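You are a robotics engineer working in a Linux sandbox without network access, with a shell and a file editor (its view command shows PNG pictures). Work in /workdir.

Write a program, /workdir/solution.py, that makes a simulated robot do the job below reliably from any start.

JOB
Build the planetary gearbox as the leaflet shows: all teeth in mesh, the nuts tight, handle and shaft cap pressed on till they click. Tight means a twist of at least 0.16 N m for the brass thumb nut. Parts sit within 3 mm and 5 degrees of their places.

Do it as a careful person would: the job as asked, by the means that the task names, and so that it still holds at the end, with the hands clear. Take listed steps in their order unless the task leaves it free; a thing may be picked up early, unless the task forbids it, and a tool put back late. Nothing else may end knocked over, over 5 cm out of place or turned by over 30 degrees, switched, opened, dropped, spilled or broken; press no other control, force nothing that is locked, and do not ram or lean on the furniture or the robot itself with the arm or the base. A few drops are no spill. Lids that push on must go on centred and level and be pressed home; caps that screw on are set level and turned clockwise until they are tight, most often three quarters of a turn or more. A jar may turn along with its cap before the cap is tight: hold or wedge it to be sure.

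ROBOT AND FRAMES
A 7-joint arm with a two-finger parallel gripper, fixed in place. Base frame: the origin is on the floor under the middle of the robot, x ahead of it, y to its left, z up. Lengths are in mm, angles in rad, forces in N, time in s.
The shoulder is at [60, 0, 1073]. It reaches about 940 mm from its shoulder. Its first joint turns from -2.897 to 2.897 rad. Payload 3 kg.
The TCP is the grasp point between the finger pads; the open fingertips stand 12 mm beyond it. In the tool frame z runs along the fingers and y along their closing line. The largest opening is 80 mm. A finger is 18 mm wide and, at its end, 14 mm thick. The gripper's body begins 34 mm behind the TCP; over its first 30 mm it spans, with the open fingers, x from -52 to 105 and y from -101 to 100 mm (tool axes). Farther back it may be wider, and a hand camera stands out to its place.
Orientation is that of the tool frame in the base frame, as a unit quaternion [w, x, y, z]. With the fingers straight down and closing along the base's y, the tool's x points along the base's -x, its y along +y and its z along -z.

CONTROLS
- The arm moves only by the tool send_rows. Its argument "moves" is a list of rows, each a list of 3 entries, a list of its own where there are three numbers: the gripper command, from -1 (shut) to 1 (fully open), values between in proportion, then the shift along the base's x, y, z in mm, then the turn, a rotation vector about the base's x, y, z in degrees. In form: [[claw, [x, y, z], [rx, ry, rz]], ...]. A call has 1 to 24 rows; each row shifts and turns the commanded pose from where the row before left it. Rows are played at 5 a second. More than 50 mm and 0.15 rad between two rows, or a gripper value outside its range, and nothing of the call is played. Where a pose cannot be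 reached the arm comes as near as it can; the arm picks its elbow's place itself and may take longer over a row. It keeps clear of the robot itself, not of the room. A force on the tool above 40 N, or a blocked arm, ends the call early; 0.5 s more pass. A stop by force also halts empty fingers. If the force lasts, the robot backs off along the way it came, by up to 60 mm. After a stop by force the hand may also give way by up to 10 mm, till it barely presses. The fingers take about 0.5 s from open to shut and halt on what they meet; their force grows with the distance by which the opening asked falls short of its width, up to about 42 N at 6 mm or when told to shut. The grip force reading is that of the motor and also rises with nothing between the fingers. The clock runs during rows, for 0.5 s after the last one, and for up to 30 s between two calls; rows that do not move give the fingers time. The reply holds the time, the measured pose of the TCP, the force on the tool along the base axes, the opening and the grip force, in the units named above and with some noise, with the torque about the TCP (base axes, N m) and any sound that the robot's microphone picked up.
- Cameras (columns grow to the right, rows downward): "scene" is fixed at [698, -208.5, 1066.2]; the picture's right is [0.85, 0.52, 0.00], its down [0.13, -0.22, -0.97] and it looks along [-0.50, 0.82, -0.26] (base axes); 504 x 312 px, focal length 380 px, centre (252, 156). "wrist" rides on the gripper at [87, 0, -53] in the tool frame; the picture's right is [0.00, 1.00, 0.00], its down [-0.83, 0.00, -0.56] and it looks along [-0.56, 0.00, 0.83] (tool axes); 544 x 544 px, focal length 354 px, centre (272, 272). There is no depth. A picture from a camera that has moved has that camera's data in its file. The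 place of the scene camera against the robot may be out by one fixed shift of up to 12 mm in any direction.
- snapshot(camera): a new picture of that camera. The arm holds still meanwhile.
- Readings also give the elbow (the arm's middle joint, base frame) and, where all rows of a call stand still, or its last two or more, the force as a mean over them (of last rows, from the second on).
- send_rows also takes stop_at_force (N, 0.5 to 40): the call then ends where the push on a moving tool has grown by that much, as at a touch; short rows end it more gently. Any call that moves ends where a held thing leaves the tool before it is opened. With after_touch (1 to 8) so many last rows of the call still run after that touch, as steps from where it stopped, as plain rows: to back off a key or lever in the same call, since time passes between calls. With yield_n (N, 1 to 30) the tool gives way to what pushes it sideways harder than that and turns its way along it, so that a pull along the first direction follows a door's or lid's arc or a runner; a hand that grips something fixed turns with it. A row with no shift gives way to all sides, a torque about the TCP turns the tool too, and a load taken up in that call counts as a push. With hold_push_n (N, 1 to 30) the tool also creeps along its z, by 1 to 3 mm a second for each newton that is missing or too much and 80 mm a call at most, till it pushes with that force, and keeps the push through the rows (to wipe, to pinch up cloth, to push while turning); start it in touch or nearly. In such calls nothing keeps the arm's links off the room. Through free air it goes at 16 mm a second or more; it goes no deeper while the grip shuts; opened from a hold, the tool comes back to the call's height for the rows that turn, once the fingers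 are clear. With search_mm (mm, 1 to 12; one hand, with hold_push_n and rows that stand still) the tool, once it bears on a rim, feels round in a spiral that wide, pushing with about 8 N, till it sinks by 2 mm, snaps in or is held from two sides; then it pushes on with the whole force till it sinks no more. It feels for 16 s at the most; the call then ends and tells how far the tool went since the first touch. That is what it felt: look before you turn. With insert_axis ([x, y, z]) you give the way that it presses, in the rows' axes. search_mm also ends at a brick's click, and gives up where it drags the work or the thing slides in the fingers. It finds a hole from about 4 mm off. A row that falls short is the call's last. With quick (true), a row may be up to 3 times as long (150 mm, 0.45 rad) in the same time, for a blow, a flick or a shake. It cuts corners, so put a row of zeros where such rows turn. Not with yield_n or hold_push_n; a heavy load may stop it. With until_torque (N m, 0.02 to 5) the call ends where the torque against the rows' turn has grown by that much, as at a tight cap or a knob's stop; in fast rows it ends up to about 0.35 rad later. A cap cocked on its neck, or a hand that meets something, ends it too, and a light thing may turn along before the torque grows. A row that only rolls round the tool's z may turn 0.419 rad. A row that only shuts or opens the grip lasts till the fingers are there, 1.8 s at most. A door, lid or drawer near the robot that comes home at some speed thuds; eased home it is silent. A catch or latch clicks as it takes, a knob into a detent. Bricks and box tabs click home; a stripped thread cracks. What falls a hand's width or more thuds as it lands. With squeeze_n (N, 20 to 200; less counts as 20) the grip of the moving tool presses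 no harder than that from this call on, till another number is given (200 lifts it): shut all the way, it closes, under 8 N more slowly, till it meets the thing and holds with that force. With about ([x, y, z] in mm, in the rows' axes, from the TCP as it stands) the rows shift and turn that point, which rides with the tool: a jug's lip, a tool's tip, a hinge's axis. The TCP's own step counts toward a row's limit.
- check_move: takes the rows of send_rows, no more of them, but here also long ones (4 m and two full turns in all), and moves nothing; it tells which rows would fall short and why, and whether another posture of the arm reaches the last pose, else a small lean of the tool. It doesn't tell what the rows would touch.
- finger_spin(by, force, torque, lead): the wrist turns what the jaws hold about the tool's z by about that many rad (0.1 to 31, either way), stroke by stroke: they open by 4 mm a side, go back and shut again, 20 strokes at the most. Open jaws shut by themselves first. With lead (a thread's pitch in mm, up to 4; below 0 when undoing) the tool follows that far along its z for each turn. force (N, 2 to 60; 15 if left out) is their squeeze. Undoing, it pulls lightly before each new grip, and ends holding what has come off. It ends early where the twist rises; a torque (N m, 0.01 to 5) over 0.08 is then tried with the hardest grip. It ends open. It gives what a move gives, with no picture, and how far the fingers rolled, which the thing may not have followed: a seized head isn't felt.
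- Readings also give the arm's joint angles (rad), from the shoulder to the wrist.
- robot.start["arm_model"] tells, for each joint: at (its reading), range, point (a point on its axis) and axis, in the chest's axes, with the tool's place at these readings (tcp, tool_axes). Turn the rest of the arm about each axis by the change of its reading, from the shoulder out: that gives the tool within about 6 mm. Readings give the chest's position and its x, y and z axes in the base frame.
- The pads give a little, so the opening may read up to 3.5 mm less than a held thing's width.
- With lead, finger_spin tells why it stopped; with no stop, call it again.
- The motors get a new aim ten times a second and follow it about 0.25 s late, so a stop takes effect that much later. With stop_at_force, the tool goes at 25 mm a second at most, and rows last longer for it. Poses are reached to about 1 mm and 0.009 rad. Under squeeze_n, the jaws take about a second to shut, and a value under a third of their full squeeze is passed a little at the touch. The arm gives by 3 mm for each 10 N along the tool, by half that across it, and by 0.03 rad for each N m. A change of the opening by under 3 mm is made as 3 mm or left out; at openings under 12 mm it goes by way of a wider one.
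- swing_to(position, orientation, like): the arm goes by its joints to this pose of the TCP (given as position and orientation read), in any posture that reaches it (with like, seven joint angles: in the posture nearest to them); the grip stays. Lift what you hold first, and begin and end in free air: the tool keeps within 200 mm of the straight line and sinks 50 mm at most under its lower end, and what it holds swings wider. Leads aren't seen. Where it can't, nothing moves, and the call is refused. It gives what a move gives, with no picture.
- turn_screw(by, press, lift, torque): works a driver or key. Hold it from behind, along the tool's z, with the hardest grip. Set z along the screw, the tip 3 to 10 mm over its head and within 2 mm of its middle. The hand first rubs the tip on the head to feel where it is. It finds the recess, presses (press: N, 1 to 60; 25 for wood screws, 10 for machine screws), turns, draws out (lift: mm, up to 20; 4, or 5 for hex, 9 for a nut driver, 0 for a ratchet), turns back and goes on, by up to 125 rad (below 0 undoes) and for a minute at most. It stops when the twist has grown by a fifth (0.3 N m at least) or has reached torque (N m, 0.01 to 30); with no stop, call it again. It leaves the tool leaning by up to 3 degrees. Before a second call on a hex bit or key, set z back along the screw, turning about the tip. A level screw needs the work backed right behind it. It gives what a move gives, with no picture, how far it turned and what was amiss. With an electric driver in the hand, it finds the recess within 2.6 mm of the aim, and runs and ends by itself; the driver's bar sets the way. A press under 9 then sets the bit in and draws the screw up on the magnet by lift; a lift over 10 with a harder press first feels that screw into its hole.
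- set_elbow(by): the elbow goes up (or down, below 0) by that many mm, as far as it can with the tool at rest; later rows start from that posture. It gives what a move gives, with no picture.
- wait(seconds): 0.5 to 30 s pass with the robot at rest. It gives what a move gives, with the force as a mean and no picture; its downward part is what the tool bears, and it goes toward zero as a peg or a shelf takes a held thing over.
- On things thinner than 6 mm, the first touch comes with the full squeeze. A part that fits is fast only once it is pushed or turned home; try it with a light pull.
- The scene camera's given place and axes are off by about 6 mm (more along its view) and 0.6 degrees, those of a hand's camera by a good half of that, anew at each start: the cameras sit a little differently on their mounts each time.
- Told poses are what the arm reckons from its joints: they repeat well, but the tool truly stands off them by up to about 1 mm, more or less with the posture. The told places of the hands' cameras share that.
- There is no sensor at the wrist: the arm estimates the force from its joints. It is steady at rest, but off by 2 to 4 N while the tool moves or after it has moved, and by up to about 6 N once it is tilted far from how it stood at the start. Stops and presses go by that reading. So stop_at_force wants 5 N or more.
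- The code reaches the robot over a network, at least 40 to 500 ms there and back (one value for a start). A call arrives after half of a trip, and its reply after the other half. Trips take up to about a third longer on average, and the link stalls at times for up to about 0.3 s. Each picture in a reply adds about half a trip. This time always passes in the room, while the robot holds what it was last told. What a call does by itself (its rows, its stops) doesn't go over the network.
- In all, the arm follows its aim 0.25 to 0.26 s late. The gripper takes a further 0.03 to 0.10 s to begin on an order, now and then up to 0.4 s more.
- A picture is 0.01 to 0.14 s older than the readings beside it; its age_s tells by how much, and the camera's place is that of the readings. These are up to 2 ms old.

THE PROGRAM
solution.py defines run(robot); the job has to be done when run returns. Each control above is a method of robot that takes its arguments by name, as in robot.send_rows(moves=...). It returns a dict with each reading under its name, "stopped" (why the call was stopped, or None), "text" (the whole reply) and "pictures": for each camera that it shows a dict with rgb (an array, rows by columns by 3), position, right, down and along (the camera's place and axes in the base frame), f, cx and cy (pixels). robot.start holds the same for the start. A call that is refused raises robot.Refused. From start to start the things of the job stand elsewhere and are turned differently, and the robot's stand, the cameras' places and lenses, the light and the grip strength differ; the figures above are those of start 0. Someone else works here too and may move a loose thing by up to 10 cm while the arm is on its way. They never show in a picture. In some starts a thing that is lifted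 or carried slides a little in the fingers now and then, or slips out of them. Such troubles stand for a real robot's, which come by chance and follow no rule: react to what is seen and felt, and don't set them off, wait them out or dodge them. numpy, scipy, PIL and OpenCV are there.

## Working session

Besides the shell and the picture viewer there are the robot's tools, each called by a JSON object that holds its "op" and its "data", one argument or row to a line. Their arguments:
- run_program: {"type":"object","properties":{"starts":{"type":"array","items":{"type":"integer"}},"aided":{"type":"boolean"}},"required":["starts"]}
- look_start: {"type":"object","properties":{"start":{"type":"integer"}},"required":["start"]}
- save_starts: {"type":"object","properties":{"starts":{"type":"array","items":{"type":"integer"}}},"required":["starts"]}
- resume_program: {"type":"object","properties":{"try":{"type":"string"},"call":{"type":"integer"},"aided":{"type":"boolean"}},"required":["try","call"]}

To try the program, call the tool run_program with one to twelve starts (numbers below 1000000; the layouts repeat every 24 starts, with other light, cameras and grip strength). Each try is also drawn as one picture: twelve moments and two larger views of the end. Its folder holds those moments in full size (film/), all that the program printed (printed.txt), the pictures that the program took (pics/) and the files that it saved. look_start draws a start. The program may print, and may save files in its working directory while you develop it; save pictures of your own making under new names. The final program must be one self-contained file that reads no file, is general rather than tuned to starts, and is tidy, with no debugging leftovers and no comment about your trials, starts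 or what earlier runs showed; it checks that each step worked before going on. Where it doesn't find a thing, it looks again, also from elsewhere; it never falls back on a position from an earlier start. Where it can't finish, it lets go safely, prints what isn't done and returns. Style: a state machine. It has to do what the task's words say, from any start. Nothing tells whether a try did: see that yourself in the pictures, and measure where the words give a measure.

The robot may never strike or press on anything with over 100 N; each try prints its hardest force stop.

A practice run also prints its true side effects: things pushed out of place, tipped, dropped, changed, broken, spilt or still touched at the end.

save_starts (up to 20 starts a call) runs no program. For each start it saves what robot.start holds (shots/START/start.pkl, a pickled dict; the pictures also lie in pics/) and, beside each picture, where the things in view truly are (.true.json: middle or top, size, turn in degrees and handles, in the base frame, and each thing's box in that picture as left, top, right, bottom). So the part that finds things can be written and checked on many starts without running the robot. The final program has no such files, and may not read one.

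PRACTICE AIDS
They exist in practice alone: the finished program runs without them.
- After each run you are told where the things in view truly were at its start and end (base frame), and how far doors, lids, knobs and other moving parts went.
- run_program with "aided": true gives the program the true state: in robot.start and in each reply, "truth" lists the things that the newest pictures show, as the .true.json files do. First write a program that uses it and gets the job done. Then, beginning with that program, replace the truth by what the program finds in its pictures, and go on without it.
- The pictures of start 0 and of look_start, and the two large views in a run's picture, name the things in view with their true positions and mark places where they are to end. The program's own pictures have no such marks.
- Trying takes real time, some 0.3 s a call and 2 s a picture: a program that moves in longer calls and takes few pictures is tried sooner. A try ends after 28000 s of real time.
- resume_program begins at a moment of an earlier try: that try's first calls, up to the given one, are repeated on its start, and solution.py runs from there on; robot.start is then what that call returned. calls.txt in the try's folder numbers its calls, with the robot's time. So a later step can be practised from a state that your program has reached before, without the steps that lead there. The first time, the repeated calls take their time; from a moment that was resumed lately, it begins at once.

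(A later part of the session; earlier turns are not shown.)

```bash
cd /workdir; cat dev/m5_arm.py dev/m6_plan.py
```

```text
# ----------------------------------------------------------------------------------------------
# The arm.
# ----------------------------------------------------------------------------------------------

FINGERS_DOWN = np.diag([-1.0, 1.0, -1.0, 1.0])
FINGERTIP = 12.0


def hand(position, yaw, lean=0.0):
    """A pose of the tool whose camera looks toward yaw, with the fingers leant that way."""
    return shift(position) @ turn("z", yaw) @ turn("y", -lean) @ FINGERS_DOWN


class Arm:
    """Moves the tool between poses and keeps the newest readings."""

    def __init__(self, robot):
        self.robot, self.camera = robot, Camera()
        self.shoulder = np.add(robot.start["chest position"], robot.start["arm_model"]["point"][0])
        self._read(robot.start)
        self.aim, self.opening = self.pose, 80.0

    def _read(self, reply):
        self.reply, self.sound = reply, str(reply.get("sound") or "")
        self.pose = shift(reply["position"])
        self.pose[:3, :3] = Rotation.from_quat(np.roll(reply["orientation"], -1)).as_matrix()
        self.gap, self.force = reply["finger_gap"], np.array(reply["force"], float)

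    def call(self, control, **arguments):
        """Uses a control that leaves the tool where it sees fit."""
        self._read(getattr(self.robot, control)(**arguments))
        note(control, {k: v for k, v in arguments.items() if k != "moves"}, brief(self.reply))  # dev
        self.aim = self.pose
        return self.reply

    def look(self):
        return keep(View(self.robot.snapshot(camera="wrist")["pictures"]["wrist"], self.camera, self.gap))

    def play(self, poses, **options):
        """Sends the tool through the poses. Tells whether it came to the last one unhindered."""
        for first in range(0, len(poses), 24):
            chunk = poses[first:first + 24]
            steps = [difference(pose, before) for before, pose in zip([self.aim] + chunk, chunk)]
            self.call("send_rows", moves=[[self.opening / 40 - 1, s[:3].tolist(), s[3:].tolist()] for s in steps], **options)
            error = difference(chunk[-1], self.pose)
            note("   miss", error.round(2))  # dev
            if self.reply["stopped"] or np.linalg.norm(error[:3]) > 8 or np.linalg.norm(error[3:]) > 3:
                return False
            self.aim = chunk[-1]
        return True

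    def line(self, goal, stride=30.0, **options):
        """Goes straight to a near pose."""
        step = difference(goal, self.aim)
        count = int(max(np.linalg.norm(step[:3]) / stride, np.linalg.norm(step[3:]) / 6)) + 1
        return self.play([moved(self.aim, step * (k + 1) / count) for k in range(count)], **options)

    def trim(self, goal, stride=30.0, **options):
        """Like line, but makes up for the distance by which the tool now stands off its aim."""
        return self.line(moved(self.aim, difference(goal, self.pose)), stride, **options)

    def rise(self, height, stride=25.0, **options):
        return self.line(shift(0, 0, height) @ self.aim, stride, **options)

    def grip(self, opening):
        self.opening = float(np.clip(opening, 0, 80))
        return self.play([self.aim])

    def push(self, force, seconds, direction):
        """Pushes with a steady force, giving way sideways. A push of a few newtons eases off after a hard one."""
        still = [[self.opening / 40 - 1, [0, 0, 0], [0, 0, 0]]] * round(5 * seconds)
        return self.call("send_rows", moves=still, hold_push_n=force, yield_n=2, insert_axis=list(map(float, direction)))

    def bearing(self, point):
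        return bearing_of(point - self.shoulder)

    def range(self, point):
        return apart(point, self.shoulder)

    def around(self, distance, bearing, height):
        return np.r_[self.shoulder[:2], 0] + polar(distance, bearing, height)

    def posture(self, pose):
        """A pose as range, bearing, height, the wrist's roll and the tool's lean."""
        position = pose[:3, 3]
        local = turn("z", -self.bearing(position)) @ pose
        lean = swing(-UP, local[:3, 2])
        roll = yaw_of(nudge(np.r_[0, 0, 0, -lean]) @ local @ FINGERS_DOWN)
        return np.r_[self.range(position), self.bearing(position), position[2], 45 + wrap(roll - 45), lean[:2]]

    def pose_of(self, posture):
        return (shift(self.around(*posture[:3])) @ turn("z", posture[1]) @ nudge(np.r_[0, 0, 0, posture[4:], 0])
                @ hand(np.zeros(3), posture[3]))

    def slack(self, pose):
        """How many mm the arm has to spare at a pose, and how many degrees of the wrist's roll."""
        wrist = apply(pose, [0, 0, -207]) - self.shoulder
        along = wrist @ pose[:3, 2]
        across = np.linalg.norm(wrist - along * pose[:3, 2])
        return 719 - np.hypot(along, across - 88), 164 - abs(self.posture(pose)[3] - 45)

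    def within_reach(self, pose, spare=6):
        """The pose, drawn in toward the shoulder as far as the arm needs it."""
        inward = shift(polar(-2, self.bearing(pose[:3, 3])))
        while self.slack(pose)[0] < spare and self.range(pose[:3, 3]) > 400:
            pose = inward @ pose
        return pose

    def route(self, start, goal):
        """Poses that lead round the shoulder from one pose to another, close enough to be rows."""
        a, b = self.posture(start), self.posture(goal)
        change = np.abs(b - a)
        length = np.hypot(np.hypot(change[0], change[2]), np.radians(change[1]) * max(a[0], b[0]))
        angle = np.hypot(abs(b[1] + b[3] - a[1] - a[3]), np.linalg.norm(change[4:])) + 0.5 * change[1]
        count = int(max(length / 32, angle / 7.5)) + 1
        return [self.pose_of(a + (b - a) * k / count) for k in range(count + 1)]

    def follow(self, corners):
        """Goes through the poses, with more put in where they lie too far apart."""
        poses = []
        for a, b in zip([self.aim] + corners, corners):
            step = difference(b, a)
            count = int(np.ceil(max(np.linalg.norm(step[:3]) / 36, np.linalg.norm(step[3:]) / 8) - 0.001))
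            poses += [moved(a, step * (k + 1) / count) for k in range(count)]
        return self.play(poses)


# ----------------------------------------------------------------------------------------------
# The gearbox: the leaflet's steps, and where everything on the foot now stands.
# ----------------------------------------------------------------------------------------------

class Step:
    """A part's seat in the foot's frame. Entry is the height at which the part first meets what it goes onto.

    The seat lies at a radius and an angle from the axis, counted from the host part if it rides on one.
    The part's own turn is its phase, and ratio times the carrier's angle.
    """

    def __init__(self, name, height, entry, radius=0.0, angle=0.0, host=None, ratio=0, phase=0.0):
        self.kind, self.height, self.entry = KINDS[name], height, entry
        self.radius, self.angle, self.host, self.ratio, self.phase = radius, angle, host, ratio, phase

    @property
    def depth(self):
        return self.entry - self.height


class Gearbox:
    """The foot and the parts that are seated on it.

    The carrier is loose on the shaft. Its tip points to the side that is down and is as long as the tilt.
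    """

    def __init__(self, foot):
        self.foot, self.angle, self.tip, self.done = foot, 60.0, np.zeros(3), 0
        self.carrier = Step("carrier", 20, 86, ratio=1)
        self.sun = Step("sun", 26, 86, ratio=4, phase=30)
        self.crank = Step("crank", 63.5, 76, ratio=4)
        self.steps = [
            Step("collar", 12, 86), self.carrier,
            *(Step("bearing", 26, 44, PIN_RADIUS, a, self.carrier) for a in THIRDS),
            Step("ring", 26, 73),
            *(Step("planet", 26, 44, PIN_RADIUS, a, self.carrier, -2, 15) for a in THIRDS),
            self.sun,
            *(Step("sleeve", 40, 73, POST_RADIUS, a) for a in THIRDS),
            Step("bridge", 54, 76),
            *(Step("nut", 62, 73, POST_RADIUS, a) for a in THIRDS),
            self.crank, Step("cap", 76, 86), Step("handle", 73.5, 87.5, CRANK_RADIUS, 0, self.crank)]

    @property
    def step(self):
        return self.steps[min(self.done, len(self.steps) - 1)]

    @property
    def seated(self):
        return self.steps[:self.done]

    def seat(self, step, twist=0.0):
        host = step.host.phase + step.host.ratio * self.angle if step.host else 0
        base = self.rocked(self.tip) if self.carrier in (step, step.host) else self.foot
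        return base @ shift(polar(step.radius, step.angle + host, step.height)) @ turn("z", step.phase + step.ratio * self.angle + twist)

    def rocked(self, tip):
        """The foot's frame, rocked over the collar's edge as the carrier is at a tip."""
        pivot = 11 * tip / max(np.linalg.norm(tip), 1) + 24 * UP
        return self.foot @ shift(pivot) @ nudge(np.r_[0, 0, 0, np.cross(UP, tip)]) @ shift(-pivot)

    def motion(self, tip, turned=0.0):
        """What moves all that rides on the carrier when it takes another tip and turns."""
        return self.foot @ turn("z", turned) @ inverse(self.foot) @ self.rocked(tip) @ inverse(self.rocked(self.tip))

    def pressed_tip(self):
        """The carrier's tip while the next part is pushed on: under a bearing, its arm lies on the foot."""
        return polar(13.2, self.angle + self.step.angle) if self.step.kind.shape is BEARING else self.tip

    def twists(self):
        """The turns at which the next part fits its seat, each with a cost where it differs from the leaflet's picture."""
        step = self.step
        if step is self.carrier:
            return [(twist, 25 * (twist % 120 > 0)) for twist in range(0, 360, 30)]
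        if step is self.sun:
            return [(twist, 3 * (twist % 60 > 0)) for twist in range(0, 360, 30)]
        if step is self.crank:
            step.phase = self.sun.phase
            return [(twist, 6 * (abs(wrap(step.phase + 4 * self.angle + twist - 30, 120)) > 30)) for twist in range(0, 360, 60)]
        return [(twist, 0) for twist in range(0, 360, step.kind.period or 15)]

    def bodies(self):
        return [(FOOT, self.foot)] + [(step.kind.shape, self.seat(step)) for step in self.seated]

    def add(self, pose):
        """Notes that the next part is seated, at this pose."""
        step = self.step
        twist = yaw_of(inverse(self.seat(step)) @ pose)
        if step is self.carrier:
            self.angle += wrap(twist, 120)
        elif step.ratio:
            step.phase += twist
        self.done += 1

    def measure(self, views, others=()):
        """Fits the foot and all that turns on it to the views. Tells whether they are where they were thought to be."""
        if self._fit(views, others):
            return True
        self._find_turns(views, others)
        return self._fit(views, others)

    def _fit(self, views, others):
        gears = [step for step in self.seated if step.ratio and step is not self.carrier]
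        foot, angle, tip, phases = self.foot, self.angle, self.tip, [step.phase for step in gears]

        def bodies(value):
            self.foot, self.angle, self.tip = moved(foot, value[:6]), angle + value[6], tip + np.r_[value[7:9], 0]
            for step, phase, change in zip(gears, phases, value[9:]):
                step.phase = phase + change
            return self.bodies()
        sigma = [1.5, 1.5, 0.4, 0.05, 0.05, 0.7, 2] + [0.01 if self.sun in self.seated else 1] * 2 + [3] * len(gears)
        value, shares, counts = fit_bodies(bodies, sigma, views, others, 6, 350)
        turning = [k + 1 for k, step in enumerate(self.seated) if step.ratio and counts[k + 1] > 60]
        good = shares[0] > 0.33 and (not turning or np.average(shares[turning], weights=counts[turning]) > 0.42)
        good = good and (self.crank not in self.seated or shares[self.steps.index(self.crank) + 1] > 0.3)
        note("BOX", good, value.round(2), shares.round(2), "angle", round(self.angle, 1), "tip", self.tip)  # dev
        bodies(value * good)
        return good

    def _find_turns(self, views, others):
        """Looks over a wider range for the foot's place, the carrier's turn and tip and the crank's turn."""
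        turns = [self.foot @ turn("z", a) for a in range(-6, 7, 2)]
        self.foot, _ = best_of(FOOT, turns, grid(8, 1), views, [*self.bodies()[1:], *others])

        def take_best(states, shapes):
            def score(state):
                self.angle, self.tip, self.crank.phase = state
                bodies = self.bodies()
                return sum(scan(shape, [pose], np.zeros((1, 3)), views, [*bodies[:k], *bodies[k + 1:], *others])[0, 0]
                           for k, (shape, pose) in enumerate(bodies) if shape in shapes)
            score(max(states, key=score))
        if self.carrier in self.seated:
            tips = [] if self.sun in self.seated else [polar(size, a) for size in (3.5, 7.5) for a in range(0, 360, 30)]
            take_best([(self.angle + a, 0 * UP, self.crank.phase) for a in range(-60, 60, 2)]
                      + [(self.angle + a, tip, self.crank.phase) for a in (-4, 0, 4) for tip in tips], (CARRIER, PLANET))
        if self.step.host is self.carrier and self.step.angle:
            take_best([(self.angle + a, self.tip, self.crank.phase) for a in THIRDS], (self.step.kind.shape,))
        if self.crank in self.seated:
            take_best([(self.angle, self.tip, self.crank.phase + a) for a in range(-180, 180, 3)], (CRANK,))


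# ----------------------------------------------------------------------------------------------
# Room for the hand.
# ----------------------------------------------------------------------------------------------

BODY_BOXES = np.array([
    [(-20, -101, -48), (20, 101, -32)], [(-32, -101, -140), (32, 101, -48)], [(-53, -30, -140), (-30, 30, -41)],
    [(70, -18, -140), (110, 18, -36)], [(0, -18, -140), (70, 18, -62)], [(-60, -60, -300), (60, 60, -140)]], float)


def finger_boxes(opening):
    """The fingers as boxes in the tool frame, each from its low corner to its high one."""
    half, boxes = opening / 2, []
    for width, thickness, z0, z1 in ((9, 14, -6, FINGERTIP), (10.5, 22, -18, -6), (10.5, 32, -34, -18)):
        boxes += [[(-width, half, z0), (width, half + thickness, z1)], [(-width, -half - thickness, z0), (width, -half, z1)]]
    return np.array(boxes, float)


def hand_boxes(opening):
    return np.vstack([BODY_BOXES, finger_boxes(opening)])


def box_round(shape, pose):
    points = apply(pose, shape.cloud)
    return np.array([[points.min(0), points.max(0)]])


def underside(tool, boxes):
    """The height of the boxes' lowest corner."""
    return float(tool[2, 3] + np.minimum(boxes[:, 0] * tool[2, :3], boxes[:, 1] * tool[2, :3]).sum(1).min())


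def overlap(tool, boxes, points, margin):
    """How far the tool has to rise for its boxes, widened by a margin, to stand above all the points."""
    points = points[(points[:, 2] > underside(tool, boxes) - 25) & (np.abs(points[:, :2] - tool[:2, 3]).max(1) < 280)]
    local, up = apply(inverse(tool), points), tool[2, :3] + 1e-9
    worst = -25.0
    for low, high in boxes:
        a, b = (low - [margin, margin, 0] - local) / up, (high + [margin, margin, 0] - local) / up
        enter, leave = np.minimum(a, b).max(1), np.maximum(a, b).min(1)
        worst = max(worst, np.max(-enter[enter < leave], initial=worst))
    return float(worst)


def cloud(bodies):
    return np.vstack([np.zeros((0, 3))] + [apply(pose, shape.cloud) for shape, pose in bodies])


def grasps(kind, pose):
    """Poses of the tool that hold a part, each with the part's width there."""
    for point, yaw, width in kind.grips:
        for lean in (0,) if kind.shape is NUT else (0, 8, -8, 15, -15, 22, -22, -30):
            tool = pose @ shift(0, 0, 9 * abs(np.sin(np.radians(lean)))) @ hand(point, yaw, lean) @ shift(0, 0, -FINGERTIP)
            if tool[2, 2] < -0.8 and abs(tool[2, 1]) < 0.35:
                yield tool, width
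    if kind.period <= 60 and tilt_of(pose) > 25:
        shape, heading = kind.shape, bearing_of(pose[:3, 2])
        headings = range(0, 360, 30) if tilt_of(pose) > 165 else (heading, heading + 180)
        for height, yaw, lean in itertools.product(shape.top * np.array([0.5, 0.65]), headings, (-45, -38, -25, 0, 15, 23)):
            point = apply(pose, [0, 0, height])
            tool = hand(point, yaw, lean) @ shift(0, 0, -4)
            tool = shift(0, 0, max(0, lowest(shape, pose) + 1.5 - underside(tool, finger_boxes(20)))) @ tool
            x, _, z = apply(inverse(tool), point)
            if abs(x) < 7.5 and z < 10.5:
                band = shape.cloud[np.abs(shape.cloud[:, 2] - height) < 11]
                yield tool, 2 * np.hypot(band[:, 0], band[:, 1]).max()
```

```bash
cd /workdir; cat dev/m3_parts.py dev/m4_vision.py
```

```text
# ----------------------------------------------------------------------------------------------
# The parts, each in its own frame: z from its underside, x along its first arm, lug or tooth.
# ----------------------------------------------------------------------------------------------

THIRDS = (0, 120, 240)
POST_RADIUS, PIN_RADIUS, CRANK_RADIUS = 74.0, 36.0, 40.0
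TEETH = toothed(12, [(13.1, 1.6), (17, 1.8), (20.85, 0.5)])


def rod(diameter, bottom, top, centre=(0, 0)):
    return circle(diameter, centre), bottom, top


def rods(diameter, bottom, top, radius):
    return [rod(diameter, bottom, top, polar(radius, angle)) for angle in THIRDS]


def spokes(length, bottom, top):
    return [(rotated(box(0, length, -7.9, 7.9), angle), bottom, top) for angle in THIRDS]


def hexagon(across, bottom, top):
    return rotated(circle(across / np.cos(np.pi / 6), corners=6), 30), bottom, top


FOOT = Shape([rod(175.6, 1.5, 12), rod(7.63, 12, 85.9), *rods(15.6, 12, 25.8, POST_RADIUS),
              *rods(7.63, 25.8, 60.4, POST_RADIUS), *rods(5.9, 60.4, 72.3, POST_RADIUS)], spacing=1.5)
COLLAR = Shape([rod(21.8, 0.2, 7.8)], [rod(8.7, 0.2, 7.8)], spacing=0.7)
CARRIER = Shape([rod(25.6, 0.2, 5.8), *spokes(43.8, 0.2, 5.8), *rods(7.65, 5.8, 23.3, PIN_RADIUS)], [rod(8.3, 0.2, 5.8)])
BEARING = Shape([rod(21.8, 0.1, 6.9)], [rod(8.5, 0.1, 6.9)], spacing=0.7,
                marks=[(circle(d), z, facing) for d in (11.2, 18.4) for z, facing in ((0.1, -1), (6.9, 1))])
RING = Shape([rod(131.6, 0.15, 13.85), *rods(21.6, 0.15, 13.85, POST_RADIUS)],
             [(toothed(36, [(51.8, 3.9), (57, 2.0)], 5), 0.15, 13.85), *rods(9.8, 0.15, 13.85, POST_RADIUS)])
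PLANET = Shape([(TEETH, 0.3, 11.8), rod(28.3, 0.3, 12.9), rod(19.55, 12.9, 23.3)],
               [rod(22.4, 0.3, 7), rod(9.8, 7, 23.3)], spacing=0.8)
SUN = Shape([(TEETH, 0.2, 12.4), rod(28.3, 0.2, 13.4), rod(20, 13.4, 37.2), hexagon(15, 37.2, 49.3)],
            [rod(8.4, 0.2, 49.3)], spacing=0.8)
SLEEVE = Shape([rod(15.85, 0.1, 13.9)], [rod(8.35, 0.1, 13.9)], spacing=0.7)
BRIDGE = Shape([rod(37.5, 0.25, 7.75), *spokes(POST_RADIUS, 0.25, 7.75), *rods(21.7, 0.25, 7.75, POST_RADIUS)],
               [rod(22.5, 0.25, 7.75), *rods(9.8, 0.25, 7.75, POST_RADIUS)])
NUT = Shape([rod(14, 0.1, 2.8), rod(23.2, 2.8, 12.8)], [rod(6.6, 0.1, 12.8)], spacing=0.7)
CRANK = Shape([rod(26.9, 0.1, 10), (box(-34.7, 48.75, -7.9, 7.9), 0.1, 10), rod(28.2, 0.1, 14.5, (-34.7, 0)),
               rod(6.9, 10, 23.2, (CRANK_RADIUS, 0))], [hexagon(15.7, 0.1, 10)])
CAP = Shape([rod(17.65, 0.1, 12.3)], [rod(8, 0.1, 10)], spacing=0.7)
HANDLE = Shape([rod(17.5, 0.1, 21.8), rod(14.5, 21.8, 23.7)], [rod(7.5, 0.1, 14)], spacing=0.7)

FINGER = Shape([(box(-9.3, 9.3, -0.3, 14.5), -6.5, 12.3)]
               + [(box(-10.5, 10.5, 7.5 + 2.2 * k, 16 + 2 * k), -9.5 - 3 * k, -6.5 - 3 * k) for k in range(12)], spacing=2)
FINGER_LINES = (((9.1, 1.5, 9.75), (9.1, 11.5, 9.75)), ((-9.1, 1.5, -5.15), (-9.1, 6.5, -5.15)),
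                ((9.1, 9.38, 8.25), (9.1, 9.49, -3.65)), ((9.1, 14.15, 8.25), (9.1, 14.28, -3.65)))


def finger_places(gap):
    return [turn("z", side) @ shift(0, gap / 2, 0) for side in (0, 180)]


def finger_edges(gap):
    """Points on the fingers' edges that the hand camera sees, and their directions (tool frame)."""
    point = np.vstack([np.linspace(a, b, 16) for a, b in FINGER_LINES]) + [0, gap / 2, 0]
    tangent = np.vstack([np.tile(unit(np.subtract(b, a)), (16, 1)) for a, b in FINGER_LINES])
    return np.vstack([point, point * [1, -1, 1]]), np.vstack([tangent, tangent * [1, -1, 1]])


def ramp(value, low, high):
    return np.clip((value - low) / (high - low), 0, 1)


def tinted(hue, strength, width=13.0):
    """A paint: how well a picture's hue, saturation and brightness agree with a colour."""
    return lambda h, s, b: np.exp(-0.5 * (wrap(h - hue) / width) ** 4) * ramp(s, 0.45 * strength, strength)


def grey(dark, dim, bright, glaring):
    return lambda h, s, b: ramp(s, 0.26, 0.12) * ramp(b, dark, dim) * ramp(b, glaring, bright)


def brass(h, s, b):
    """Polished brass is yellow, or white where it mirrors a lamp."""
    return np.maximum(tinted(-80, 0.7, 17)(h, s - 0.45 * ramp(s, 0.7, 0.4) * s, b), ramp(b, 0.9, 1.0))


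def round_grips(height, width):
    return [((0, 0, height), yaw, width) for yaw in range(0, 360, 15)]


def arm_grips(height, radii):
    return [(polar(r, a, height), a + side, 16) for r in radii for a in THIRDS for side in (0, 180)]


class Kind:
    """A sort of part: how it looks, after what turn it looks the same, and where it can be held."""

    def __init__(self, name, shape, paint, period=0, grips=(), count=1, reversible=False, painted=None):
        self.name, self.shape, self.paint, self.period = name, shape, paint, period
        self.grips, self.count, self.reversible = grips, count, reversible
        chance = np.random.default_rng(0)
        skin = chance.permutation(np.nonzero(painted(shape.skin) if painted else np.ones(len(shape.skin)))[0])
        self.skin, self.outward = shape.skin[skin[:130]], shape.outward[skin[:130]]
        rim = chance.permutation(np.nonzero(shape.sharp & (shape.prism >= 0))[0])[:110]
        self.rim, self.first, self.second = shape.point[rim], shape.first[rim], shape.second[rim]
        self.template = self._template()

    def _template(self):
        """The part from above, averaged over all turns and less its mean, on a 2 mm grid."""
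        line = np.arange(-int(self.shape.radius / 2) - 4, int(self.shape.radius / 2) + 5) * 2.0
        radius = np.hypot(*np.meshgrid(line, line))
        rings = np.arange(0, line[-1] + 1)
        points = np.array([[polar(r, a, self.shape.bottom + 3) for a in range(0, 360, 3)] for r in rings])
        cover = np.interp(radius, rings, self.shape.contains(points).mean(1))
        inside = (radius <= line[-1]) & (radius >= line[-1] - 20 if self.shape is FOOT else True)
        template = (cover - cover[inside].mean()) * inside
        return (template / np.sum(template * cover)).astype(np.float32)


KINDS = {kind.name: kind for kind in (
    Kind("carrier", CARRIER, tinted(-83, 0.85), 120, arm_grips(1, (29,)), painted=lambda p: p[:, 2] < 6),
    Kind("crank", CRANK, tinted(-5, 0.6), 360, [((0, 0, 1.5), yaw, 27) for yaw in (0, 180)]),
    Kind("bridge", BRIDGE, tinted(130, 0.4, 16), 120, arm_grips(0.5, (31, 50)), reversible=True),
    Kind("ring", RING, grey(-1.6, -0.6, 0.45, 0.9), 120, reversible=True, grips=[
        (polar(58.6, a + b, 2), a + b + side, 14.5) for a in THIRDS for b in range(25, 100, 10) for side in (90, -90)]),
    Kind("planet", PLANET, tinted(-45, 0.65), 30, round_grips(14.5, 20), 3),
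    Kind("sun", SUN, tinted(180, 0.45, 16), 60, round_grips(26, 20)),
    Kind("collar", COLLAR, tinted(60, 0.4, 18), 0, round_grips(1.5, 22), reversible=True),
    Kind("cap", CAP, tinted(-146, 0.55), 0, round_grips(3, 18)),
    Kind("nut", NUT, brass, 0, round_grips(3.5, 24), 3),
    Kind("bearing", BEARING, tinted(-8, 0.45, 16), 0, round_grips(0, 22), 3, True,
         lambda p: np.abs(np.hypot(p[:, 0], p[:, 1]) - 7.4) < 1.4),
    Kind("sleeve", SLEEVE, grey(-0.9, 0.45, 2, 3), 0, round_grips(3, 16), 3, True),
    Kind("handle", HANDLE, grey(-9, -8, -0.9, -0.4), 0, round_grips(9, 18)))}
BASE = Kind("foot", FOOT, lambda h, s, b: ramp(b, 0.8, -2.2), 120)
CLOTH = tinted(180, 0.3, 25)


def wood(h, s, b):
    return tinted(-60, 0.26, 16)(h, s, b) * ramp(s, 0.6, 0.48)


# ----------------------------------------------------------------------------------------------
# Vision: pictures of the hand camera, and poses fitted to the edges in them.
# ----------------------------------------------------------------------------------------------

GAMMA, DARK = 2.2, 3.4
NOMINAL_MOUNT = shift(86.7, 0, -53.4) @ turn("y", -34.2) @ turn("z", 90)


class Camera:
    """Where a camera truly sits on the tool, and the colour that the grey table has in it."""

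    def __init__(self):
        self.mount = NOMINAL_MOUNT.copy()
        self.white = np.full(3, 128.0)


class View:
    """One picture of the hand camera, with the tool's pose and opening at that time."""

    def __init__(self, picture, camera, gap):
        self.rgb = np.array(picture["rgb"], np.uint8)
        self.camera, self.gap = camera, gap
        self.focal = picture["f"]
        self.centre = np.array([picture["cx"], picture["cy"]]) - 0.5
        told = shift(picture["position"])
        told[:3, :3] = Rotation.from_matrix(np.c_[picture["right"], picture["down"], picture["along"]]).as_matrix()
        self.tool = told @ inverse(NOMINAL_MOUNT)
        self.free = self._mask_fingers()

    @property
    def eye(self):
        return self.tool @ self.camera.mount

    def pixels(self, local):
        """Projects points that are given in the camera's frame."""
        return self.centre + self.focal * local[..., :2] / np.maximum(local[..., 2:], 1.0)

    def project(self, points):
        return self.pixels(apply(inverse(self.eye), points))

    def rays(self, pixels):
        flat = (np.asarray(pixels, float) - self.centre) / self.focal
        return unit(np.c_[flat, np.ones(len(flat))] @ self.eye[:3, :3].T)

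    def inside(self, pixels, margin=3):
        return np.all((pixels > margin) & (pixels < np.array(self.rgb.shape[1::-1]) - 1 - margin), -1)

    def read(self, pixels, image=None):
        """Interpolates the picture, or an image of the same size, at any array of pixels."""
        image = self.rgb if image is None else image
        flat = np.asarray(pixels, np.float32).reshape(-1, 2)
        count = len(flat)
        flat = np.vstack([flat, np.zeros((1024 - count % 1024, 2), np.float32)]).reshape(-1, 1024, 2)
        values = cv2.remap(image, flat, None, cv2.INTER_LINEAR, borderMode=cv2.BORDER_REPLICATE)
        return values.reshape((-1,) + image.shape[2:])[:count].reshape(np.shape(pixels)[:-1] + image.shape[2:])

    def contrast(self, pixels, normal):
        """How clear a step the picture has at the pixels, along the normals, from 0 to 1."""
        across, down = (self.read(pixels, image) for image in self._slopes())
        wanted = np.sum((across * normal[..., :1] + down * normal[..., 1:]) ** 2, -1)
        total = np.sum(across ** 2 + down ** 2, -1)
        return wanted ** 2 / ((total + 1e-9) * (total + 0.06 ** 2))

    def _softened(self):
        return cv2.GaussianBlur(self.rgb.astype(np.float32), (0, 0), 0.8)

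    @functools.lru_cache(maxsize=4)
    def _slopes(self):
        soft = self._softened()
        scale = 0.5 * (soft + soft.mean(2, keepdims=True)) + 25
        return [cv2.Sobel(soft, cv2.CV_32F, dx, 1 - dx) / 8 / scale for dx in (1, 0)]

    @functools.lru_cache(maxsize=4)
    def light(self):
        """The picture with its values in proportion to the light."""
        return (255 * (np.arange(256, dtype=np.float32) / 255) ** GAMMA)[self.rgb]

    @functools.lru_cache(maxsize=14)
    def _colours(self):
        """Hue, saturation and brightness of each pixel, as against the table."""
        soft = self._softened()
        red, green, blue = np.log(soft / self.camera.white.astype(np.float32) + 0.06).transpose(2, 0, 1)
        brightness = np.minimum(np.maximum(red, np.maximum(green, blue)), 0.8)
        brightness[(soft.min(2) > 225) & (self.camera.white.max() < 200)] = 1
        return np.array([np.degrees(np.arctan2(blue - green, red - green)), np.hypot(blue - green, red - green), brightness], np.float16)

    @functools.lru_cache(maxsize=40)
    def painted(self, paint):
        """How well each pixel agrees with a paint, from 0 to 255."""
        return (255 * paint(*self._colours().astype(np.float32))).astype(np.uint8)

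    def fingers(self):
        return [] if self.gap is None else [(FINGER, self.tool @ place) for place in finger_places(self.gap)]

    def _mask_fingers(self):
        free = np.zeros(self.rgb.shape[:2], np.uint8)
        free[2:-2, 2:-2] = 255
        for shape, pose in self.fingers():
            for outline, z0, z1, _ in shape.prisms:
                corners = np.vstack([np.c_[outline, np.full(len(outline), z)] for z in (z0, z1)])
                cv2.fillConvexPoly(free, cv2.convexHull(self.project(apply(pose, corners)).astype(np.int32)), 0)
        return cv2.erode(free, np.ones((5, 5), np.uint8))

    def shows(self, points):
        """Tells which points are in the picture and not behind the fingers."""
        local = apply(inverse(self.eye), points)
        return (self.read(self.pixels(local), self.free) > 127) & (local[..., 2] > 20)

    def sees(self, points, bodies):
        """Tells which points (base frame) are in the picture and not hidden by any of the bodies."""
        local = apply(inverse(self.eye), points)
        seen = self.inside(self.pixels(local)) & (local[:, 2] > 20)
        for shape, pose in bodies:
            back = inverse(pose)
            seen[seen] = ~shape.hides(apply(back, points[seen]), apply(back, self.eye[:3, 3]))
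        return seen


class Outline:
    """Samples of a body's edges in one view, and the steps in the picture that lie near them."""

    STEP = 0.5

    def __init__(self, view, pose, point, tangent, reach):
        self.view, self.point, self.reach = view, point, reach
        self.start = view.project(apply(pose, point))
        along = unit(view.project(apply(pose, point + 0.1 * tangent)) - self.start)
        self.normal = along[:, ::-1] * [1, -1]
        if reach:
            self._find_steps(along)

    @classmethod
    def of(cls, view, shape, pose, others=(), reach=5.0, most=500):
        """The outline made of those edges of a shape that the view shows."""
        sight = unit(apply(inverse(pose), view.eye[:3, 3]) - shape.point)
        first, second = np.sum(shape.first * sight, 1), np.sum(shape.second * sight, 1)
        contour = first * second <= 0
        index = np.nonzero(contour | (shape.sharp & (first > 0.15) & (second > 0.15)))[0]
        index = index[view.inside(view.project(apply(pose, shape.point[index])))]
        index = index[::1 + len(index) // (3 * most)]
        outside = shape.point[index] + 0.45 * unit(shape.first[index] + shape.second[index])
        index = index[view.sees(apply(pose, outside), [(shape, pose), *others, *view.fingers()])]
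        index = index[::1 + len(index) // most]
        outline = cls(view, pose, shape.point[index], shape.tangent[index], reach)
        outline.index, outline.contour = index, contour[index]
        return outline

    def _find_steps(self, along):
        offsets = np.arange(-self.reach - 3, self.reach + 3.01, self.STEP)
        line = self.start[:, None] + self.normal[:, None] * offsets[:, None]
        profile = sum(self.view.read(line + along[:, None] * side, self.view.light()) for side in (-1.2, 0, 1.2)) / 3
        slope = ndimage.gaussian_filter1d(profile, 0.8 / self.STEP, axis=1, order=1, mode="nearest") / self.STEP
        middle = np.abs(offsets) < 3.1
        scale = 0.5 * (profile[:, middle].mean(1) + profile[:, middle].mean((1, 2))[:, None]) + DARK
        strength = np.linalg.norm(slope / scale[:, None], axis=2) / GAMMA
        left, here, right = strength[:, :-2], strength[:, 1:-1], strength[:, 2:]
        peak = (here > left) & (here >= right) & (np.abs(offsets[1:-1]) <= self.reach)
        exact = offsets[1:-1] + self.STEP * 0.5 * (left - right) / np.minimum(left - 2 * here + right, -1e-9)
        best = np.argsort(-here * peak, 1)[:, :5]
        self.offset = np.take_along_axis(exact * peak, best, 1)
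        self.strength = np.take_along_axis(here * peak, best, 1)

    def travel(self, pose, eye=None):
        """How far each edge sample has moved along its normal at another pose."""
        eye = self.view.eye if eye is None else eye
        return np.sum((self.view.pixels(apply(inverse(eye) @ pose, self.point)) - self.start) * self.normal, 1)

    def match(self, travel, spread):
        """Picks a step for each sample. Gives the distances to them and how far each is trusted."""
        miss = self.offset - travel[:, None]
        merit = self.strength ** 2 / (self.strength ** 2 + 0.07 ** 2) * np.exp(-0.5 * (miss / spread) ** 2)
        pick = np.argmax(merit * self.strength ** 0.5, 1)[:, None]
        return np.take_along_axis(miss, pick, 1)[:, 0], np.take_along_axis(merit, pick, 1)[:, 0]


def adjust(outlines, travels, sigma, spreads, value=None):
    """Robust least squares over a vector whose prior is zero; travels(value) moves the outlines."""
    sigma = np.asarray(sigma, float)
    value = np.zeros(len(sigma)) if value is None else value.copy()
    now = np.concatenate(travels(value))
    slopes = np.array([(np.concatenate(travels(value + 0.01 * e)) - now) / 0.01 for e in np.eye(len(sigma))]).T
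    for spread in spreads:
        matches = [outline.match(travel, spread) for outline, travel in zip(outlines, travels(value))]
        miss, trust = (np.concatenate([m[i] for m in matches]) for i in range(2))
        normal = (slopes.T * trust) @ slopes + np.diag(sigma ** -2.0)
        value += np.linalg.solve(normal, slopes.T @ (trust * miss) - value / sigma ** 2)
    return value


def fit_bodies(bodies, sigma, views, others=(), reach=5.0, most=500):
    """Fits the vector by which bodies(vector) places shapes. Gives it, and how much of each shape's edges was found."""
    value = np.zeros(len(sigma))
    for spread in (reach / 2, (reach / 2 + 0.7) / 2.5, 0.7):
        now = bodies(value)
        pairs = [(k, Outline.of(view, *now[k], [*now[:k], *now[k + 1:], *others], max(2.5, 2 * spread), most))
                 for k in range(len(now)) for view in views]

        def travels(vector):
            placed = bodies(vector)
            return [outline.travel(placed[k][1]) for k, outline in pairs]
        value = adjust([outline for _, outline in pairs], travels, sigma, spread * np.array([1.3, 1.1, 1, 0.9]), value)
    found = np.zeros((len(now), 2))
    for (k, outline), travel in zip(pairs, travels(value)):
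        found[k] += outline.match(travel, 0.8)[1].sum(), len(travel)
    return value, found[:, 0] / np.maximum(found[:, 1], 25), found[:, 1]


def fit(shape, pose, views, sigma, others=(), reach=5.0, axes=np.eye(4)):
    """Refines one pose, with sigma given in the axes named. Gives it with the share of its edges that was found."""
    def placed(step):
        return moved(pose, np.r_[axes[:3, :3] @ step[:3], axes[:3, :3] @ step[3:]])
    step, shares, _ = fit_bodies(lambda vector: [(shape, placed(vector))], sigma, views, others, reach)
    return placed(step), float(shares[0])


def scan(shape, poses, shifts, views, others=(), most=120):
    """Scores each of the poses under each of the shifts by the contrast along its edges."""
    scores = np.zeros((len(poses), len(shifts)))
    for score, pose in zip(scores, poses):
        count = 0
        for view in views:
            outline = Outline.of(view, shape, pose, others, 0, most)
            pixels = view.project(apply(pose, outline.point) + shifts[:, None])
            score += (view.contrast(pixels, outline.normal) * view.inside(pixels)).sum(1)
            count += len(outline.point)
        score /= max(count, 20)
    return scores


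def grid(reach, step):
    """Level shifts on a square grid, within a circle."""
    line = np.arange(-np.ceil(reach / step), np.ceil(reach / step) + 1) * step
    shifts = np.array([(x, y, 0) for x in line for y in line])
    return shifts[np.linalg.norm(shifts, axis=1) <= reach + step / 2]


def best_of(shape, poses, shifts, views, others=()):
    scores = scan(shape, poses, shifts, views, others)
    i, k = np.unravel_index(np.argmax(scores), scores.shape)
    return shift(shifts[k]) @ poses[i], float(scores[i, k])


def sight_fingers(camera, views):
    """Finds roughly where the camera sits from where the fingers show in the views."""
    best = np.zeros(3)
    for reach, step in ((13, 1.0), (1, 0.25)):
        line = np.arange(-reach, reach + 0.01, step)
        shifts = best + np.array(list(itertools.product(line, line, line)))
        scores = -0.002 * np.sum(shifts ** 2, 1)
        for view in views:
            point, tangent = (values[::2] for values in finger_edges(view.gap))
            pixels = view.pixels(apply(inverse(NOMINAL_MOUNT), point - shifts[:, None]))
            normal = Outline(view, view.tool, point, tangent, 0).normal
            scores += view.contrast(pixels, normal).sum(1) / len(views)
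        best = shifts[np.argmax(scores)]
    camera.mount = shift(best) @ NOMINAL_MOUNT


def calibrate(camera, views, foot):
    """Fits the camera's mount to the fingers and to the foot seen from several sides. Gives the foot's pose."""
    sigma = [5, 5, 1, 0.1, 0.1, 3] + [5, 5, 5, 0.5, 0.5, 0.5]
    start, value = foot, np.r_[np.zeros(6), difference(camera.mount, NOMINAL_MOUNT)]
    for spread in (4, 3, 2, 1.5, 1, 0.7, 0.7):
        bodies = [Outline.of(view, FOOT, foot, (), max(3, 2 * spread)) for view in views]
        fingers = [Outline(view, view.tool, *finger_edges(view.gap), 3) for view in views]

        def travels(v):
            mount = moved(NOMINAL_MOUNT, v[6:])
            return ([o.travel(moved(start, v[:6]), o.view.tool @ mount) for o in bodies]
                    + [o.travel(o.view.tool, o.view.tool @ mount) for o in fingers])
        value = adjust(bodies + fingers, travels, sigma, [spread] * 4, value)
        foot, camera.mount = moved(start, value[:6]), moved(NOMINAL_MOUNT, value[6:])
    return foot
```

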